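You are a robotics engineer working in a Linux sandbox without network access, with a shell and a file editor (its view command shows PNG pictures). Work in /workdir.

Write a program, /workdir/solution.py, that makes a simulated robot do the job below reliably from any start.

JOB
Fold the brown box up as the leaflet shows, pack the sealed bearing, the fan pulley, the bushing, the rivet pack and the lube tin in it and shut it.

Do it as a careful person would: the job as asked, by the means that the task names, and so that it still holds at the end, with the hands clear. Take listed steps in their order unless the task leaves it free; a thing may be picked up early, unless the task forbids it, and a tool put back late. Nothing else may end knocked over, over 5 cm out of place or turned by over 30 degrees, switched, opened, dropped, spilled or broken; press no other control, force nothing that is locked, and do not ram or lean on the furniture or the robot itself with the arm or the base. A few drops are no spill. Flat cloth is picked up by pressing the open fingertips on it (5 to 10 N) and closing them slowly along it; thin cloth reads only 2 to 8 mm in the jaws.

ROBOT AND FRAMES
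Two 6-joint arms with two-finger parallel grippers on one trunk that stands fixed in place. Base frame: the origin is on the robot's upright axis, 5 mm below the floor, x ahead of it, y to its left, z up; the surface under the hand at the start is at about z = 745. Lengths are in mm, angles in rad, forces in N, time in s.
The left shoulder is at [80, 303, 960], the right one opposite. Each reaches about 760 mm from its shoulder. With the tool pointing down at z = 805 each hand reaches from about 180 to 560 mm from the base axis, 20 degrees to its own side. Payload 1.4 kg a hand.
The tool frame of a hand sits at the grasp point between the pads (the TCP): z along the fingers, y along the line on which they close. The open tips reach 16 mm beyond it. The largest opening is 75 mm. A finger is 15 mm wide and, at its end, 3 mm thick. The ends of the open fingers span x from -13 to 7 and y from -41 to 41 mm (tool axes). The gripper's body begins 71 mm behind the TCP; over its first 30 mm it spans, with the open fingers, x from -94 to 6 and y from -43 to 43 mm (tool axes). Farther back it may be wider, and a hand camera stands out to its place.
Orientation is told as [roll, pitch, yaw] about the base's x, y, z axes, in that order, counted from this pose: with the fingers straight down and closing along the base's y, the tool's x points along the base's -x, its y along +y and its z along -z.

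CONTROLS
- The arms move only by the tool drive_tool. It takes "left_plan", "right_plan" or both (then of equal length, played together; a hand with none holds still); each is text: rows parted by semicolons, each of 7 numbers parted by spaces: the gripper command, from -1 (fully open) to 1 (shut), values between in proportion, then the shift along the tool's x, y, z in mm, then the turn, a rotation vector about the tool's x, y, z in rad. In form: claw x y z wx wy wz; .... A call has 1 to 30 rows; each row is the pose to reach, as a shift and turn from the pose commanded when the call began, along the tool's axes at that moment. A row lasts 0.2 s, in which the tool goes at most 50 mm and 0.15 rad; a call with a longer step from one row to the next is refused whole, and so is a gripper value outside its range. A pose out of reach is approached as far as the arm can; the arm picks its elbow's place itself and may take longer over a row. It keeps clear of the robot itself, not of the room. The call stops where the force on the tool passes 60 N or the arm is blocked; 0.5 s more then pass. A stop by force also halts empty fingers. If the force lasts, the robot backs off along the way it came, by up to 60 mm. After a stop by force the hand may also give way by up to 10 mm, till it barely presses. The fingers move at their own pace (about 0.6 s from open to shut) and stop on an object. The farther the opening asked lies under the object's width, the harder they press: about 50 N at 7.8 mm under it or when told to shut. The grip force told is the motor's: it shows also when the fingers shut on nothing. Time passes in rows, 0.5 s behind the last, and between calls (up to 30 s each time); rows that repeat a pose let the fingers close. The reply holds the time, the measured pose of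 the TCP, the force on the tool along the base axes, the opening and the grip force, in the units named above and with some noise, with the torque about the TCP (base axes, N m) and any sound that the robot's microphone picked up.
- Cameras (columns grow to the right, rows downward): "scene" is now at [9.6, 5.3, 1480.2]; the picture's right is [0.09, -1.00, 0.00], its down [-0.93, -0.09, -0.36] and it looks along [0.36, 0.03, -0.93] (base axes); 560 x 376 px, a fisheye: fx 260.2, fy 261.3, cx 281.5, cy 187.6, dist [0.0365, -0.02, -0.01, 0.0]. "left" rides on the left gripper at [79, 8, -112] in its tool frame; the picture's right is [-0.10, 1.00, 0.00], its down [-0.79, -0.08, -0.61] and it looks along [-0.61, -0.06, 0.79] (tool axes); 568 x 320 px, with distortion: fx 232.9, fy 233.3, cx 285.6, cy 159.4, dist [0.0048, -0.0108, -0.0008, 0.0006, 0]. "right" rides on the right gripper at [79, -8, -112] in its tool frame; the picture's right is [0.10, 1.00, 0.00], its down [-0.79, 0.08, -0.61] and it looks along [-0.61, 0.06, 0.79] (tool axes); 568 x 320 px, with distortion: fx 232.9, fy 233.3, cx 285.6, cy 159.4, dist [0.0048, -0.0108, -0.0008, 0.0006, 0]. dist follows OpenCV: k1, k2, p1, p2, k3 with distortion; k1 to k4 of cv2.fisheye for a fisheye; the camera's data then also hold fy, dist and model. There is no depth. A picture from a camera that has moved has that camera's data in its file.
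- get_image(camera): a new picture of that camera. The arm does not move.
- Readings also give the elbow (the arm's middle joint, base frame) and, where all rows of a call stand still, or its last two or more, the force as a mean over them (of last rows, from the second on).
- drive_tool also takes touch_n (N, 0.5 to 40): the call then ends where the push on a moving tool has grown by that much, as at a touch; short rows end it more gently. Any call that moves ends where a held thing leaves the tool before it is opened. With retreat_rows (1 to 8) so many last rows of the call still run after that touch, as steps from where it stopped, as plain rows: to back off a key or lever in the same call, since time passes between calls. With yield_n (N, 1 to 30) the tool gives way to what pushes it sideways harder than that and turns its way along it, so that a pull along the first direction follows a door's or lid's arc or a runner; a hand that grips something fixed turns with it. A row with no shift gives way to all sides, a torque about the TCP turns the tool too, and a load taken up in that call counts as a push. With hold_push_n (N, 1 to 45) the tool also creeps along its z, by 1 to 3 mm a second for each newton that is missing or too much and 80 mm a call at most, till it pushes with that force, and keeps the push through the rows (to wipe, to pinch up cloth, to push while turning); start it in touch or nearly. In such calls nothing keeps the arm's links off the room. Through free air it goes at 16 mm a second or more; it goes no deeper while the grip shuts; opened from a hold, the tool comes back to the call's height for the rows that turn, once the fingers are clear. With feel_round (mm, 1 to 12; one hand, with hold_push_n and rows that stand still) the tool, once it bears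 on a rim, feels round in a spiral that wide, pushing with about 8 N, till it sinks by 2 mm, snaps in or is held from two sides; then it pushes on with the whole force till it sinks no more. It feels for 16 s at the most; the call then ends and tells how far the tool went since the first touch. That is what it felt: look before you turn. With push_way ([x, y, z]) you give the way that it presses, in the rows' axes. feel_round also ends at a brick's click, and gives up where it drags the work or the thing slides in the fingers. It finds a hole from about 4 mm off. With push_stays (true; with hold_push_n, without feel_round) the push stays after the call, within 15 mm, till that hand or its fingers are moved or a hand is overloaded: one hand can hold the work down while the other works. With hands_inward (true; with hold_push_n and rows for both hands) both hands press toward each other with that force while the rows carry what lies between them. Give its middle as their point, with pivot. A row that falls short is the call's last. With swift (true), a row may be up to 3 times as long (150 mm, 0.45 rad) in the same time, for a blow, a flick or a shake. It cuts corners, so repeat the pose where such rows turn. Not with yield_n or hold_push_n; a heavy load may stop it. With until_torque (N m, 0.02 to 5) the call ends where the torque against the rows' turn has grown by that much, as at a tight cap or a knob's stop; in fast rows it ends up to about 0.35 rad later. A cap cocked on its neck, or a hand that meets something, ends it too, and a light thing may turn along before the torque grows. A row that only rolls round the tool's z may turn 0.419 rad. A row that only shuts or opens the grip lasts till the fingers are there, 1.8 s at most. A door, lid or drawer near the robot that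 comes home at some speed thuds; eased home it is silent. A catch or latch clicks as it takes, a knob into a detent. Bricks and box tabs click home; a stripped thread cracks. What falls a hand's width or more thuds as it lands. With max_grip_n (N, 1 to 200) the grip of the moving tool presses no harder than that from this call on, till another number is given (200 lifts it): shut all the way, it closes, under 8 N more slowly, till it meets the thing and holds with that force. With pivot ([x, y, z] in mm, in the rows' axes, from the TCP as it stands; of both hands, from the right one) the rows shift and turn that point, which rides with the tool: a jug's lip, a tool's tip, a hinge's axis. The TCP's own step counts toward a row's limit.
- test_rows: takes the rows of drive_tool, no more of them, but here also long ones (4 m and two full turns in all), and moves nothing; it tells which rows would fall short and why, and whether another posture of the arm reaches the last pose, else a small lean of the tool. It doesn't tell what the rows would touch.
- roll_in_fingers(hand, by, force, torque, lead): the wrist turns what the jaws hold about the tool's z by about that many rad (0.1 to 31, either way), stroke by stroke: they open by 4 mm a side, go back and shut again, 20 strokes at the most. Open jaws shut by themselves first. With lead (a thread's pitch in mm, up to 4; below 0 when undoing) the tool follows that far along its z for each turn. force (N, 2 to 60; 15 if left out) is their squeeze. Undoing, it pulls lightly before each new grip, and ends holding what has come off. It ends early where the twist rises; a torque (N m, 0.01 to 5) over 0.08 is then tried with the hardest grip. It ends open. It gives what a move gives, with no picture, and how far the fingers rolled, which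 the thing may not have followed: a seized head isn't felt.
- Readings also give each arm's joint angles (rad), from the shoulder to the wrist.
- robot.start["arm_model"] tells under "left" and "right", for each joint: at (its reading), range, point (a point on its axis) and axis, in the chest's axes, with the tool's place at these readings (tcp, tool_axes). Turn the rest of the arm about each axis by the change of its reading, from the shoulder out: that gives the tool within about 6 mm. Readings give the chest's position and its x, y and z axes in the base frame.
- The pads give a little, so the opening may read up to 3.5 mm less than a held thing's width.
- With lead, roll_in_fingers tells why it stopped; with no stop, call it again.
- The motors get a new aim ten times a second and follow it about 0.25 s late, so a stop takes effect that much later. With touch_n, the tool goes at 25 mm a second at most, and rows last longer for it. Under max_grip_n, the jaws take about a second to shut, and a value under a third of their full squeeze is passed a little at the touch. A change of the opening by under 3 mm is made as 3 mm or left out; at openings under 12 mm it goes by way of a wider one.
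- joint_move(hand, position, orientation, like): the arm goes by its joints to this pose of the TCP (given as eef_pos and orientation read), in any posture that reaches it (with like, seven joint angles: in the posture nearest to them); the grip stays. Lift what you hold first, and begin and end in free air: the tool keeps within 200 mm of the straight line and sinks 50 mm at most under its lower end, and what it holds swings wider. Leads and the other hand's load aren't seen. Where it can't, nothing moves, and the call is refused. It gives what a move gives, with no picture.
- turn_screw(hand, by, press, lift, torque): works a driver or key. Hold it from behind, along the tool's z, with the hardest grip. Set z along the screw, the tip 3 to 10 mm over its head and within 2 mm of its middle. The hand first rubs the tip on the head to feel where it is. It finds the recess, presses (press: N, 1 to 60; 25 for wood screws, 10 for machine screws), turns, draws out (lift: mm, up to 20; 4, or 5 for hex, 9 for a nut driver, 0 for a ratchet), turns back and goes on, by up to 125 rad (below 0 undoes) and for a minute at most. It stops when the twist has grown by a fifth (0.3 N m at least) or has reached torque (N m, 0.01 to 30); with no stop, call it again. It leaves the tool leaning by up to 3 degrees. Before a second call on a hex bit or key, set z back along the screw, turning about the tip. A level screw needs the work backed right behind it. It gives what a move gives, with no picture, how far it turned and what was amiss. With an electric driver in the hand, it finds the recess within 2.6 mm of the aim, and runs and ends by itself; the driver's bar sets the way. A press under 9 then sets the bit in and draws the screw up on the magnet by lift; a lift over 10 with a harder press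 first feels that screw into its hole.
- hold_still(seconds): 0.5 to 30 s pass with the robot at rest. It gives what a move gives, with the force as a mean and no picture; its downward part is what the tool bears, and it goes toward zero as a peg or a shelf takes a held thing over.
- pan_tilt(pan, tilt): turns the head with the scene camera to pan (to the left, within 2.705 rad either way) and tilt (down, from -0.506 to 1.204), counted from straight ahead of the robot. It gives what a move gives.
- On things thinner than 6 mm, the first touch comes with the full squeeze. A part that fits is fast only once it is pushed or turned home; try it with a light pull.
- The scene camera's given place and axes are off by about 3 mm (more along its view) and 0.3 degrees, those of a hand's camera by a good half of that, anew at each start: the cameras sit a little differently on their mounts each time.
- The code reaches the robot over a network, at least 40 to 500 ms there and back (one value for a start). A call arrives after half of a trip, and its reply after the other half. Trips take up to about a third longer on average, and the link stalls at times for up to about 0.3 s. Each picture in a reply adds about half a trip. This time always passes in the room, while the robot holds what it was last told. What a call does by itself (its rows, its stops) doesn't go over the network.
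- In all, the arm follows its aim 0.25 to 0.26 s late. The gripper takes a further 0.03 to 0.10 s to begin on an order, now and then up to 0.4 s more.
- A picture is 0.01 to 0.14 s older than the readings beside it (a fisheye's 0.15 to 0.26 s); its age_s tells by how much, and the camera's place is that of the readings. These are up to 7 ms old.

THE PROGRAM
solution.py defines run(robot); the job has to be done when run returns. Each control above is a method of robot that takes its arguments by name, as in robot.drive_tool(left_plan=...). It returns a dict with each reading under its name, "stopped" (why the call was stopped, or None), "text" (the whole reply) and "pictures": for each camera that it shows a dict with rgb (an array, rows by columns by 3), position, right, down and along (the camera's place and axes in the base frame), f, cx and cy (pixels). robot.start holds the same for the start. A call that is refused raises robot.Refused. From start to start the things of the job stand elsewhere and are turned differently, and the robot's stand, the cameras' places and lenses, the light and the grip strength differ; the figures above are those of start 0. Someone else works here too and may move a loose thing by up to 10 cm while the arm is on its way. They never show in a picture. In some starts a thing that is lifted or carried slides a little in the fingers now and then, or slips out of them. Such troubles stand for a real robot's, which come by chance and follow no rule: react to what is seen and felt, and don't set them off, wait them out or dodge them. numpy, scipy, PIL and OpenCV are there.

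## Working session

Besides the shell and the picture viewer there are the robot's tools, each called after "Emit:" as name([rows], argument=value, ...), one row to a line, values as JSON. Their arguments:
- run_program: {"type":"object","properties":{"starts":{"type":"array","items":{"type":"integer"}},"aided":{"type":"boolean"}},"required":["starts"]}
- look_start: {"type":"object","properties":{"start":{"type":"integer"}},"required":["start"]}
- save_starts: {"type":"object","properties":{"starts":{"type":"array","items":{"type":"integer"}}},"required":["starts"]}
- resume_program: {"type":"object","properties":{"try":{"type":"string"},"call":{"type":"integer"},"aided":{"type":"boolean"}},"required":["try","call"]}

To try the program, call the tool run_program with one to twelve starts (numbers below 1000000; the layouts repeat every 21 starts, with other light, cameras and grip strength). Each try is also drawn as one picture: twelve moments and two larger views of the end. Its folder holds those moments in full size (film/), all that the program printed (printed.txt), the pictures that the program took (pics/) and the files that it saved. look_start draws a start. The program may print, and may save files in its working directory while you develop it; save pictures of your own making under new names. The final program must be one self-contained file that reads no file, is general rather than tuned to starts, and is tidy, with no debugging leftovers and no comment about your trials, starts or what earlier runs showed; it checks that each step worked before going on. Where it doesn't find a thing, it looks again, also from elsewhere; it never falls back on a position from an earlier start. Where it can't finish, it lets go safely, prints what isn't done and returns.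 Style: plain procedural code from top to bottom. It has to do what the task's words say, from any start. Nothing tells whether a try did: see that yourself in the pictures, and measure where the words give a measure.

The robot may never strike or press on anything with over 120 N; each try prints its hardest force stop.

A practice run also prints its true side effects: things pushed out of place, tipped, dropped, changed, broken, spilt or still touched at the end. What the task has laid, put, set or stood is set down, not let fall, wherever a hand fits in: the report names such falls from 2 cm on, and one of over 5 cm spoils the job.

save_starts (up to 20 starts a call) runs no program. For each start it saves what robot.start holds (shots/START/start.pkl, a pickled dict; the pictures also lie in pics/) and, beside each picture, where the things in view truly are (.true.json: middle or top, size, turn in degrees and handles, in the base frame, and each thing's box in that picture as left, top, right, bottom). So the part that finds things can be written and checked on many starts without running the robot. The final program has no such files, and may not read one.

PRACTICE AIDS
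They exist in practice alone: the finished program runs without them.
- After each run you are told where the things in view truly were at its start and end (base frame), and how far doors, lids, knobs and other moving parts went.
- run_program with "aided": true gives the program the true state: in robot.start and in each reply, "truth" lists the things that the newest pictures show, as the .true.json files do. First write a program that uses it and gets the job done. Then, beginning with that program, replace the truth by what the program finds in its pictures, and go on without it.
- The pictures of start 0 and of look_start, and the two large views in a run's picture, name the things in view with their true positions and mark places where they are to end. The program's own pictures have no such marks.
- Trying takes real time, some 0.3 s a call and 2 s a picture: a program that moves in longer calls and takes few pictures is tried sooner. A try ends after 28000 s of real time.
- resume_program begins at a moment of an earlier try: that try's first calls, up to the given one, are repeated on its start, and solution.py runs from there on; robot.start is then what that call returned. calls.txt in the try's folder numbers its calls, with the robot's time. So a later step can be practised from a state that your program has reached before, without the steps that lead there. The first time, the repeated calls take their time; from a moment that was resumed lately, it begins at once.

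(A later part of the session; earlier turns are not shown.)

```bash
cd /workdir && ls && cat src/j_fold.py
```

```text
__pycache__
brief.py
build.py
cal0.py
cal1.py
data.py
dev.py
dry.py
dry_a.txt
dry_b.txt
e1.py
ed.py
ev2.pkl
ev2.py
evparts.py
evsurvey.py
exp.py
exp_edge.py
exp_from.py
exp_full.py
exp_lid.py
exp_shut.py
final.py
flat0.py
geo.py
kin.py
lg.py
mkparts.py
mksurvey.py
mkworlds.py
mont.py
old
parts.pkl
parts.py
pics
py
rec.py
relook.py
runs
shots
solution.py
src
start0
strokes.py
stub.py
survey.pkl
sync.py
t1.py
t10.py
t11.py
t12.py
t13.py
t14.py
t15.py
t16.py
t17.py
t18.py
t19.py
t2.py
t20.py
t21.py
t22.py
t3.py
t4.py
t5.py
t6.py
t7.py
t8.py
t9.py
tab.py
tips.py
top.py
v
worlds
zs.py
# ---------------------------------------------------------------- folding

SET = 0.59                      # the share of a fold that stays when it has been held for some seconds
PINCH_PRESS = 33.0


def crease_point(name, option, finger, spot, roll, gap, force=(0, 0), skew=0.0):
    """The jaws lie across a crease, with the tip of the outer (1) or inner (-1) finger at a spot.

    The spot and the force are counted outward and upward from the crease; the roll leans the hand inward.
    """
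    along, flip, pitch = option
    hinge, axis, outward, up = hinge_frame(name)
    R = turn(axis, roll) @ turn(EZ, flip * skew) @ hand_axes(flip * outward, pitch)
    return place(hinge + along * axis + spot[0] * outward + spot[1] * up, R,
                 fingertip(finger * flip * gap / 2, pitch), gap, force[0] * outward + force[1] * up)


def crease_options(alongs, *more):
    return list(product(alongs, (1, -1), PITCHES, *more))


def crease_cost(along, flip, pitch, roll=-0.35):
    return abs(along) / 200 + abs(pitch - 0.2) / 2 + abs(roll + 0.35) / 2


def polar(radius, angle):
    return radius * vec(np.cos(angle), np.sin(angle))


def pinch_point(name, option, anchor, roll, gap, press=0.0, order=None, push=0.0):
    """The inner fingertip stands this far inside a crease, and the hand is rolled about it.

    The jaws are a little askew, so that the outer finger meets the card's edge with its lowest corner.
    """
    p, R, _, force = crease_point(name, option, -1, (-anchor, CARD / 2), roll, gap, (-push, -press), 2.5 * DEG)
    return p, R, order or gap, force


def pinch_task(name, width, roll):
    def keys(*option):
        return [shifted(pinch_point(name, option, 67 - width, 15 * DEG, 75), 55 * EZ),
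                pinch_point(name, option, 67 - width, 0, 75, PINCH_PRESS),
                pinch_point(name, option, 67 - width, roll, 65, PINCH_PRESS - 4),
                pinch_point(name, option, 45, 28 * DEG, 25, PINCH_PRESS - 4)]

    options = list(product((-25, 0, 25), (1, -1), vec(2, 10, 20) * DEG))
    return options, keys, lambda along, _, pitch: abs(along) / 200 + pitch / 2


def meet_edge(arm, at, flip):
    """Close the outer fingertip onto a flat edge, just clear of the table, and set it down; returns the roll."""
    def height():
        return 75 * flip * tool_pose(arm)[1][2, 1]

    def tilt_to(goal):
        way = np.sign(goal - height())
        step = true_joints_for(arm, *at(0.01 * way, 75)[:2]) - true_joints_for(arm, *at(0, 75)[:2])
        steps.append("%.1f" % height())  # DEV
        for _ in range(12):
            if way * (goal - height()) > 0:
                send_rows([arm], np.array([[np.r_[arm.command + step, arm.gap]]]))
                steps.append(".")  # DEV

    steps = []  # DEV
    tilt_to(min(height(), -2.2))
    on_table = height()
    for _ in range(3):
        tilt_to(height() + 0.25)
        gap = grip(arm, 45, 9)
        steps.append("[%.1f]" % gap)  # DEV
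        grip(arm, gap - 3, 9)
        if grip(arm, gap - 3, 17) > gap - 0.65:             # the edge is a harder stop than friction is
            break
    tilt_to(min(height(), on_table + 0.1))
    log("  tilt", "".join(steps) + "%.1f" % height(), arm.read_grip)  # DEV
    return height() / 75


def land(arm, at, roll, outward):
    """Press a fingertip down on its spot, anew if it comes down beside it; returns how far outward it stands."""
    aside = np.zeros(3)
    for again in (False, True):
        if again:
            move(arm, at(roll, 75, 4))
        move(arm, shifted(at(roll, 75), 45 * EZ + aside), shifted(at(roll, 75), 8 * EZ + aside), step=10, free=True)
        move(arm, *[(p + aside, *others) for p, *others in (at(roll, 75, press) for press in (0, 4, 22))],
             at(roll, 75, PINCH_PRESS), step=3)
        miss = -lag(arm, arm.aim) @ outward
        world.landings = getattr(world, "landings", "") * again + " %d" % round(miss)  # DEV
        if -3 < miss < 5:
            break
        aside = -0.8 * np.clip(miss, -15, 15) * outward
    return miss


def pinch(arm, name, option, width, start, angle, roll):
    """One stroke toward an angle: one fingertip pins the card while the other carries the panel's edge over.

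    Returns the angle that the stroke should have reached, or 0 if the edge got away at once.
    """
    anchor, flat = min(67 - width * np.cos(start), width + 3, 48), start < 21 * DEG

    def at(*arguments):
        return pinch_point(name, option, anchor, *arguments)

    def slant(now):
        return np.arcsin(np.minimum(np.sin(start) + anchor / width * np.sin(now), 0.995))

    def span(now):
        return anchor * np.cos(now) + width * np.cos(slant(now))

    outward, push = hinge_frame(name)[2], world.edge_push
    landed = land(arm, at, (-3.6 if flat else 2) / 75, outward)
    if flat:
        # Only friction lifts a flat edge: the jaws keep closing, to squeeze as hard as the inner fingertip holds.
        rolls = np.linspace(meet_edge(arm, at, option[1]) + DEG, roll, 22)
        first = arm.read_gap  # DEV
        gaps = span(rolls) + np.clip(arm.read_gap - span(0), -8, 3)
        orders = gaps - np.interp(rolls / DEG, (-1, 3, 12, 30), (6.2, 7.5, 10, 14))
        play(arm, [at(now, gap, PINCH_PRESS + push, order, push) for now, gap, order in zip(rolls, gaps, orders)],
             hold=2, max_grip_n=30)
        caught = arm.read_grip > 1
    else:
        caught = grip(arm, 45, 9) > 47 or start > 40 * DEG
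        first = arm.read_gap  # DEV
        least = anchor * np.cos(roll) + max(width * np.cos(angle - roll), 2) + 1
        move(arm, *[at(now, span(now), PINCH_PRESS, max(span(now) - 14, least), push / 3)
                    for now in np.linspace(0, roll, 8)[1:]], step=8, hold=2, max_grip_n=11)
    reached = min(roll + slant(roll), angle) * caught
    slid = lag(arm, at(roll, arm.read_gap)) @ outward + landed
    if slid > 15:
        world.most_push = max(push - 2, -2)
    world.edge_push = min(push + 3 * (flat and arm.in_step and (slid < -9 or not reached)), world.most_push)
    lever = anchor + min(slid - landed + 3, 0)
    if reached and lever > 36 and angle > roll + np.pi / 2:
        gap = max((lever * np.sin(angle) + CARD / 2 * (1 + np.cos(angle))) / np.sin(angle - roll), 14.2)
        for less in (0, 3.5, 7):
            move(arm, at(roll, gap - less, PINCH_PRESS, gap - less - 2), step=3, hold=2, max_grip_n=25)
            if name not in WALLS or arm.read_grip > 1.5:    # a side is far enough over when its ears resist
                break
        if name in WALLS or arm.read_grip < 3:              # a wing resists only if it is pushed next to its crease
            reached = angle
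    if reached == angle:
        wait(8)
    show(arm, "pinch%s, %.0f %s%d %s want %.0f" % (world.landings, anchor, "pe"[int(flat)], push, vec(first, arm.read_gap, arm.read_grip, slid), reached / DEG), fingertip(-option[1] * arm.read_gap / 2, option[2]))  # DEV
    move(arm, at(roll - 3 * DEG, 75, 20), at(roll - 11 * DEG, 75, 3), shifted(at(15 * DEG, 75), 6 * EZ), step=5)
    move(arm, shifted(at(15 * DEG, 75), 55 * EZ), free=True)
    if not arm.in_step:
        take_control(arm)
    world.strokes[name].append(reached)
    return reached


def fold_panel(name, angle):
    """Fold a panel to an angle, stroke by stroke."""
    width = PANELS[name].width * world.x[SIZE]
    arm, option = take_places("fold the " + name, pinch_task(name, width, 31 * DEG))
    pose, strokes = world.x[POSE], world.strokes[name]
    for _ in range(8):
        lifted = strokes[-1] or angle_of(name) > 33 * DEG
        start = np.clip(angle_of(name), 0, (90 if lifted else 5) * DEG)
        reached = pinch(arm, name, option, width, start, angle, 31 * DEG)
        expect(name, max(strokes) * (SET if angle in strokes else 0.5), (7 if reached else 15) * DEG)
        look(arm)
        if reached == angle or pose_distance(pose, world.x[POSE]) > 25:
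            break
    if strokes.count(angle) > 1 and angle_of(name) > SET * angle / 2:
        world.x[crease(name)] = SET * angle         # seen edge-on, an upright panel shows its angle poorly
    leave(arm)


def lift_inner_wall():
    arm, option = take_places("lift the inner wall", pinch_task("wall top", 53, 42 * DEG))
    start = max(front_angles()[1], 0)
    expect("wall top", 0, 2 * DEG)
    expect("inner wall", max(start, 0.4 * pinch(arm, "wall top", option, 53, start, 75 * DEG, 42 * DEG)))
    look(arm)
    leave(arm)


EAR_SPOTS = {(x, y): 0.2 * (y < 0) for x in (-50, 0, 50) for y in (-155, 200, 280)}


def fold_ear(name, angle):
    """Take an ear loosely between the jaws from above and twist it round its crease, with its side wall upright."""
    side = PANELS[name].parent
    start, first_side = angle_of(name), angle_of(side)

    def at(option, now, gap=8.0, side_angle=np.pi / 2):
        flip, lean, heading = option
        hinge, axis, outward, inward = hinge_frame(name, with_angles({side: side_angle}))
        along = blend(outward, inward, now)
        R = turn(blend(EX, EY, heading), lean) @ hand_axes(flip * unit(cross(along, EZ)))
        return place(hinge + 37 * along, R, vec(-8, 0, 16), gap + 20 * abs(R[:, 1] @ axis))

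    def keys(*option):
        first = at(option, start, 30, first_side)
        return [shifted(first, 55 * EZ), first] + [at(option, now) for now in np.linspace(start, angle, 4)[1:]]

    options = list(product((1, -1), vec(0, 7, 14, 20) * DEG, np.arange(-150, -29, 30) * DEG))
    arm, option = take_places("fold the " + name, (options, keys, lambda _, lean, __: 2 * lean),
                              holding(EAR_SPOTS, 18), [name])
    move(arm, keys(*option)[1], at(option, start), step=10, hold=1, free=True, max_grip_n=40)
    work(arm, [at(option, now) for now in np.linspace(start, angle, 19)], 14)
    show(arm, "ear", vec(-8, 0, 16))  # DEV
    wait(7)
    stays = SET * (angle - 5 * DEG)
    work(arm, [at(option, now, gap) for now, gap in np.linspace((angle, 8), (stays, 36), 8)[1:]], 16)
    move(arm, shifted(arm.aim, 40 * EZ), shifted(arm.aim, 60 * EZ, 75))
    expect(name, stays)
    expect(side, 79 * DEG, 5 * DEG)
    look(arm)
    leave(arm)


def front_angles():
    wall, top, inner = (world.x[crease(name)] for name in FRONT)
    return wall, top + inner


FLOOR_SPOTS = {(x, y): abs(x) / 400 + 0.25 * (y > 90) for x in (-30, 0, 30) for y in (25, 50, 70, 115)}


def raise_front():
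    """Take the lifted inner wall between the pads and carry it up till the front wall stands."""
    wall, hem = front_angles()

    def at(option, wall, gap=0.0, pull=0.0):
        slope = 48 * DEG + wall / 2
        return crease_point("front wall", option, 1, polar(55, wall) + polar(27, slope), slope - np.pi / 2, gap,
                            polar(pull, wall + np.pi / 2))

    def under(option, away):
        slope = max(wall + hem, 50 * DEG)
        edge = polar(55, wall) + polar(46, wall + hem) - (0, CARD / 2)
        spot = edge - polar(min((edge[1] - 1) / np.sin(slope), 22), slope) + away
        return crease_point("front wall", option, 1, spot, slope - np.pi / 2, 36)

    def keys(*option):
        return [under(option, (35, 45)), under(option, (2, 0)), at(option, 60 * DEG, 40),
                at(option, 90 * DEG)]

    arm, option = take_places("raise the front wall", (crease_options((-25, 0, 25)), keys, crease_cost),
                              holding(FLOOR_SPOTS, 25), FRONT)
    wall, hem = front_angles()
    if wall + hem < 8 * DEG:
        raise Failed("the inner wall lies flat")
    move(arm, under(option, (24, 1)), step=10, free=True)
    move(arm, under(option, (1, 0)), step=5)
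    show(arm, "under", fingertip(option[1] * 18, option[2]))  # DEV
    work(arm, between(arm.aim, at(option, wall), 8), max_grip_n=30, hold=2)
    show(arm, "clamp %s" % arm.read_gap, fingertip(0, option[2]))  # DEV
    if arm.read_gap < 1:
        for name in FRONT[1:]:
            expect(name, 0, 2 * DEG)
        raise Failed("the fingers missed the inner wall")
    bend(arm, [at(option, now, pull=3.5) for now in np.linspace(wall + 0.1, 90 * DEG, 15)])
    wait(7)
    work(arm, [at(option, now * DEG) for now in (80, 70, 60)], 12)
    grip(arm, 40, 30)
    move(arm, shifted(arm.aim, 45 * EZ, 75))
    expect("front wall", 48 * DEG)
    expect("inner wall", hem)
    look(arm)
    leave(arm)


HEM_ROLL = -28 * DEG
RAIL, RAIL_PITCH = vec(-84, 0, -66), -28 * DEG      # the gripper's far rail, and the pitch that sets it on a wall


def hem_push(option, wall, hem, effort=1.0, away=(0, 0)):
    """The inner fingertip pushes on the inner wall, and the outer finger is just outside the front wall."""
    slope = (wall + hem) / DEG
    spot = polar(55, wall) + polar(35, wall + hem) + polar(CARD / 2, wall + hem - np.pi / 2) + away
    gap = np.interp(slope, (180, 200), (42, 35))
    force = effort * polar(np.interp(slope, (100, 170, 205), (1.5, 7, 12)), min(slope + 100, 270) * DEG)
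    return crease_point("front wall", option, -1, spot, HEM_ROLL, gap, force)


def hem_squeeze(option, share):
    """The outer fingertip stays on the front wall while the jaws shut and the hand comes upright."""
    roll = (1 - share) * HEM_ROLL
    return crease_point("front wall", option, 1, (CARD / 2, 23), roll, 36 - 27 * share, polar(14, roll - np.pi / 2))


def hem_press(option, press, gap=0.0):
    """The jaws are round the doubled front wall, and the gripper's rail presses on its top."""
    p, R, _, force = crease_point("front wall", (*option[:2], RAIL_PITCH), 0, (-3.5, 17), 0.0, gap, (0, -press))
    return p, R, gap, np.r_[force[:3], RAIL]


def roll_hem():
    """Push the inner wall over the ears, squeeze it against the front wall and press its tabs home."""
    wall, hem = front_angles()

    def keys(*option):
        return [hem_push(option, wall, hem, 0, (15, lift)) for lift in (45, 5)] \
            + [hem_push(option, np.pi / 2, np.pi / 2), hem_squeeze(option, 1), hem_press(option, 50)]

    options = [(-flip * along, flip, pitch) for along, flip, pitch in crease_options((40, 55))]
    arm, option = take_places("roll the inner wall over", (options, keys, lambda _, __, pitch: abs(pitch) / 2),
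                              holding(FLOOR_SPOTS, 22), FRONT + FRONT_EARS)
    move(arm, keys(*option)[1], step=10, free=True, max_grip_n=200)
    hems = np.maximum(np.linspace(55 * DEG, 120 * DEG, 14), hem)
    work(arm, [hem_push(option, *state) for state in np.linspace((wall, hem, 0.5), (82 * DEG, hems[0], 1), 8)]
         + [hem_push(option, 85 * DEG, now) for now in hems], 9, hold=3)
    for effort in (1.4, 1.8):
        hem_state(arm, "down")  # DEV
        if tool_point(arm, fingertip(0, option[2]))[2] > box_point(0, 0, 35)[2]:
            work(arm, [hem_push(option, 85 * DEG, hems[-1], effort)], hold=4)
    hem_state(arm, "down")  # DEV
    squeezes = [hem_squeeze(option, share) for share in np.linspace(0, 1, 9)]
    work(arm, [(p, R, (gap - 4) * (gap > 16), force) for p, R, gap, force in squeezes], 4, hold=10)
    hem_state(arm, "squeeze")  # DEV
    if 5 < arm.read_gap < 21:
        lock_hem(arm, option)
    move(arm, shifted(arm.aim, 0))
    move(arm, shifted(arm.aim, 0, 40.0 if world.locked else 75.0), hold=2, max_grip_n=30)
    move(arm, shifted(arm.aim, 70 * EZ), step=10)
    angles = (90, 82, 98, 90, 90, 89, 89) if world.locked else (50, 25, 72)
    for name, angle in zip(FRONT + FRONT_EARS + WALLS[:2], angles):
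        expect(name, angle * DEG, DEG if world.locked else 7 * DEG)
    leave(arm)


def lock_hem(arm, option):
    """Squeeze the walls together, ease the grip so that they can slide in it, and press till the tabs click."""
    clicks = world.clicks
    work(arm, [hem_press(option, 6)], 4, hold=2, max_grip_n=4)
    for _ in range(4):
        if arm.read_grip > 15:                  # a grip that does not ease has to be taken anew
            grip(arm, 14, 200)
        work(arm, [hem_press(option, 4)], hold=9, max_grip_n=200)
        hem_state(arm, "tight")  # DEV
        for force in (14, 26, 36, 45, 51):
            work(arm, [hem_press(option, force)], hold=9, max_grip_n=4)
            hem_state(arm, "press %d" % force)  # DEV
            if world.clicks - clicks >= 2:
                world.locked = True
            if world.locked or arm.read_gap < 5:
                return
            if arm.read_grip > 15:
                break


def lid_angles():
    return vec(world.x[crease("back wall")], world.x[crease("lid")])


def lid_ridge(wall, lid):
    """Where the flap's crease is, counted from the back wall's crease."""
    return polar(48, wall) + polar(173, wall + lid)


TRAY_SPOTS = {(x, y): abs(x) / 200 for x in (-30, 0, 30) for y in (-40, -20, 0, 30)}


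def lift_lid():
    """Lift the lid by its upright flap, so that a finger gets under it."""
    flap = angle_of("flap")

    def at(option, slope, gap):
        *posture, _, follow = option
        roll = max(follow * slope + flap - 92 * DEG, -40 * DEG)
        spot = lid_ridge(0.8 * slope, 0.2 * slope) + polar(18, slope + flap) + polar(min(gap / 2, 9), roll)
        return crease_point("back wall", posture, 1, spot, roll, gap)

    def keys(*option):
        first = at(option, 0, 30)
        return [shifted(first, -55 * first[1][:, 2]), first, at(option, option[3], 0)]

    def cost(along, flip, pitch, top, follow):
        return crease_cost(along, flip, pitch) + 1.5 * (70 * DEG - top) + 1.5 * (1 - follow)

    options = crease_options((-25, 0, 25), vec(70, 54) * DEG, (1, 0.7))
    arm, option = take_places("lift the lid", (options, keys, cost), holding(TRAY_SPOTS, 15), LID)
    top = option[3]
    move(arm, at(option, 0, 30), step=10, free=True)
    grip(arm, 0, 20)
    work(arm, [at(option, now, 0) for now in np.linspace(0, top, 10)], 15)
    wait(7)
    work(arm, [at(option, now, 0) for now in np.linspace(top, 0.35 * top, 6)], 15)
    grip(arm, 40, 20)
    move(arm, shifted(arm.aim, -50 * arm.aim[1][:, 2], 75))
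    expect("back wall", 26 * DEG)
    expect("lid", 0, 3 * DEG)
    look(arm)
    leave(arm)


def lid_push(option, angles, away=0.0, force=(0, 0), gap=0.0):
    """A fingertip lies against the lid's outer face near the flap; the other one takes over as the lid sinks."""
    along, twist, pitch = option
    hinge, axis, outward, up = hinge_frame("back wall")
    slope = np.sum(angles)
    lean = np.interp(slope / DEG, (20, 90), (36, 25)) * DEG
    spot = lid_ridge(*angles) - polar(26, max(slope, np.pi / 2 - lean)) + polar(CARD / 2 + away, slope - np.pi / 2)
    R = turn(axis, -lean - 17 * DEG * abs(np.sin(twist))) @ turn(outward, pitch) @ turn(EZ, twist) @ hand_axes(-axis)
    first, second = (vec(6 * np.cos(twist), side * np.sign(twist) * gap / 2, 16) for side in (1, -1))
    normal = blend(outward, up, slope - np.pi / 2)
    sunk = max(normal @ R @ (first - second), 0)
    tip = hinge + along * axis + spot[0] * outward + max(spot[1], 14) * up + sunk * normal
    return tip - R @ first, R, gap, np.r_[force[0] * outward + force[1] * up, second if sunk else first]


LID_OPTIONS = list(product((-20, 0, 20), vec(-90, -60, -30, 0, 30, 60, 90) * DEG, vec(-25, -12, 0, 12, 25) * DEG))


def lid_cost(along, _, pitch):
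    return abs(along) / 100 + abs(pitch) / 2


def raise_back():
    """Push the lid up from behind till the back wall stands, and keep it there to set the creases."""
    start, end = np.minimum(lid_angles(), vec(20, 0) * DEG), vec(90, 25) * DEG

    def keys(*option):
        first = lid_push(option, start, 12)
        return [shifted(first, 45 * hinge_frame("back wall")[2] + 15 * EZ), first,
                lid_push(option, end / 2), lid_push(option, end)]

    arm, option = take_places("raise the back wall", (LID_OPTIONS, keys, lid_cost), holding(TRAY_SPOTS, 15), LID)
    move(arm, keys(*option)[1], step=10, free=True)
    work(arm, [lid_push(option, now) for now in np.r_[np.linspace(start, (end[0], 15 * DEG), 14), [end]]], 14)
    wait(9)
    work(arm, [lid_push(option, now) for now in np.linspace(end, 0.4 * end, 8)], 25)
    move(arm, shifted(arm.aim, 60 * hinge_frame("back wall")[2]))
    expect("back wall", 48 * DEG)
    expect("lid", 11 * DEG, 4 * DEG)
    leave(arm)


def straddle(option, slope, ahead, depth, force=(0, 0), gap=None, finger=1, slid=0.0):
    """The inner fingertip lies on the sloping lid; the outer one is this far ahead of its end and under its face."""
    gap = gap or np.interp(depth, (28, 36), (58, 75))
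    tilt = np.arcsin(depth / gap)
    spot = (slid - 183, 48) + polar(173 + ahead, slope * DEG) + polar(CARD / 2 - depth, slope * DEG + np.pi / 2)
    if finger < 0:
        spot = spot - polar(gap, slope * DEG - tilt)
    return crease_point("front wall", option, finger, spot, slope * DEG - tilt, gap, force)


def front_stop(option, away=0.0, height=30.0):
    """The shut fingers stand against the outside of the front wall."""
    return crease_point("front wall", option, 0, (5 + away, height), -38 * DEG, 0.0)


def back_stop(option, away=0.0, push=0.0, height=26.0):
    """The shut fingers lean against the top of the back wall."""
    hinge, axis, outward, up = hinge_frame("back wall")
    R = turn(axis, -7 * DEG) @ turn(outward, option[2]) @ hand_axes(-np.sign(option[1]) * outward)
    return place(hinge + (10 + away) * outward + (height + 20) * up, R, vec(-6, 0, -4), 0.0,
                 -push * (outward + 0.35 * up))


def swing_angles(count):
    """The angles that the back wall and the lid go through, from where they rest, as the lid is pushed over."""
    wall, lid = lid_angles()
    slopes = np.r_[np.linspace(min(wall + lid, 53 * DEG), 135 * DEG, count - 1), 152 * DEG]
    walls = np.minimum(wall + 0.6 * (slopes - wall - lid), np.pi / 2)
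    return np.c_[walls, slopes - walls]


def swing_keys(*option):
    first, *others = (lid_push(option, now, away, gap=55) for now, away in zip(swing_angles(3), (20, 0, 0)))
    return [shifted(first, 45 * hinge_frame("back wall")[2]), first, *others, back_stop(option, 0, 10)]


def tuck_keys(*option):
    return [front_stop(option, 30, 70), front_stop(option), shifted(straddle(option, 21, 24, 34), 55 * EZ),
            straddle(option, 12, -10, 30, (-8, -2)), straddle(option, 0, 12, -8, (0, -14), 75, -1)]


SWING = [option for option in LID_OPTIONS if abs(option[1]) > 1], swing_keys, lid_cost
TUCK = crease_options([0]), tuck_keys, crease_cost


def plan_shutting(parts):
    """The rating, arm and option for the hand in front of the box, and those for the hand behind it."""
    return [(ranked(*task, [arm], parts, card_blocks(LID)) or [(0, arm, None)])[0]
            for task, arm in ((TUCK, world.front_arm), (SWING, other(world.front_arm)))]


def place_for_shutting(pull):
    place_box([TUCK, SWING], lambda: min(plan[0] for plan in plan_shutting([])), pull)


# A pad carries the flap's edge along this arc, to crease the flap further.
FLAP_ARC = (34, 43), (19, 43), (4, 45), (-9, 45), (-18, 44), (-18, 44), (-18, 44)


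def tuck_flap(front, grasp, back, option):
    """Bend the flap against the hand behind the box, lower it behind the front wall and press the lid home.

    The box slides easily and the creases differ, so the hand behind tells where the box is, and the forces
    are adjusted step by step by how far the hand in front lags.
    """
    outward, force, slid = hinge_frame("back wall")[2], vec(0, 2), 0.0

    def both(front_point, back_point, rows):
        room = 0 if front.in_step and back.in_step else 10 * outward        # they came too close
        play_joints([track(front, between(front.aim, front_point, rows)),
                     track(back, [(p + room, *others) for p, *others in between(back.aim, back_point, rows)])])
        front.aim, back.aim = front_point, back_point
        lid_state(front, back, force)  # DEV

    def step(slope, ahead, depth, rows=2):
        nonlocal force, slid
        both(straddle(grasp, slope, ahead, depth, -force, slid=slid), back_stop(option, -6, force[0] + 2), rows)
        slid = lag(back, back_stop(option, -2)) @ outward
        wanted = [straddle(grasp, slope, ahead, depth, finger=finger, slid=slid) for finger in (1, -1)]
        lags = vec(lag(front, wanted[0]) @ outward, -lag(front, wanted[1])[2])
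        force = np.clip(force + (0.17, 0.33) * np.clip(lags, -8, 8), (0, 1), (7, 12))
        return lags

    def bend_and_lower(last):
        force[:] = 0, 2
        step(21, 32, 27, 5)
        force[0] = 0.7
        for ahead in (16, 7, 0):
            step(21, ahead, 29)
        try:
            return any(step(20, last, 28)[0] < 3 for _ in range(6)) \
                and any(step(slope, last, 27)[1] < 3 and slope < 10 for slope in (16, 12, 9, 9, 9, 9))
        except Failed:                          # the robot stops an arm that pushes in vain
            return False

    for last in (-7, -9, -12):
        if bend_and_lower(last):
            break
        too_flat, force[:] = force[0] > 5.5 and last > -9, (0, 1)       # the fingertip slid up to the crease
        step(20, 34, 30, 5)
        for ahead, depth in FLAP_ARC + FLAP_ARC[::-1] if too_flat else ():
            step(19, ahead, depth)
    else:
        raise Failed("the flap does not go in")
    both(straddle(grasp, 6, -2, 16, (-0.8 * force[0], -10), 62, slid=slid), back.aim, 3)
    both(straddle(grasp, 0, 1, -6, (0, -11), 62, -1, slid), back.aim, 4)
    for press in (14, 19, 24):
        slid = lag(back, back_stop(option, -2)) @ outward + 8
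        both(straddle(grasp, 0, 12, -8, (0, -press), 75, -1, slid), back_stop(option, -slid, 6), 5)
        if lag(front, front.aim)[2] > -4:
            break
    wait(8)
    slid = lag(back, back_stop(option)) @ outward
    both(front.aim, back_stop(option, -slid, 2), 3)
    both(shifted(front.aim, 0), back.aim, 5)
    both(shifted(front.aim, 50 * EZ), back.aim, 5)
    move_box(world.x[POSE] - (lag(back, back_stop(option)) @ outward) * outward)


def swing_lid(arm, option):
    """Push the lid over from behind; that brings the back wall upright first."""
    travel(arm, swing_keys(*option)[0])
    look(arm)
    move(arm, swing_keys(*option)[1], step=10, free=True)
    *angles, (wall, lid) = swing_angles(9)[1:]
    move(arm, *[lid_push(option, now, gap=55) for now in angles], lid_push(option, (wall, lid), 0, (0, -2), 55),
         step=14)
    expect("back wall", wall, DEG)
    expect("lid", lid)
    look(arm)
    if angle_of("back wall", "lid") < 139 * DEG:
        raise Failed("the lid is caught on its way down")


def push_back_wall(arm, option):
    """Push the back wall upright, so that the wings of a lid that is bent already get past the back ears."""
    travel(arm, back_stop(option, 90, height=70))
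    look(arm)
    move(arm, back_stop(option, 70), back_stop(option, -4, 2), step=8, hold=2)
    expect("back wall", 87 * DEG, 2 * DEG)
    look(arm)


def shut_lid():
    """Swing the lid over, take it over with the other hand and tuck its flap in."""
    place_for_shutting(0.3)
    (_, front, grasp), (_, back, option) = plan_shutting(part_blocks())
    if not (grasp and option):
        raise Failed("the arms have no room to shut the lid")
    log("plan shut", np.round(grasp, 1), np.round(option, 1))  # DEV
    travel(front, front_stop(grasp, 30, 70))
    move(front, front_stop(grasp), max_grip_n=40)
    shut_before = angle_of("lid") > 35 * DEG
    (push_back_wall if shut_before else swing_lid)(back, option)
    outward, (wall, lid) = hinge_frame("back wall")[2], lid_angles()
    on_lid = straddle(grasp, 21, 34, 34, (0, -1), finger=-1, slid=-48 * np.cos(wall))
    behind, above = np.maximum(lid_ridge(wall, lid) - lid_ridge(np.pi / 2, 69 * DEG), (10, 20))
    move(front, front_stop(grasp, 30), front_stop(grasp, 35, 130 + above),
         shifted(on_lid, behind * outward + (above + 35) * EZ), step=20)
    move(front, on_lid, step=8)
    if not shut_before:
        move(back, shifted(back.aim, 25 * EZ + 20 * outward), back_stop(option, 40, height=80), back_stop(option, 25),
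             step=15)
    take_view(back)  # DEV
    tuck_flap(front, grasp, back, option)
    move(back, back_stop(option), back_stop(option, 40), back_stop(option, 50, height=80), step=6)
    for name in LID[:2]:
        expect(name, np.pi / 2)
    expect("flap", 85 * DEG)
    leave(back)
```

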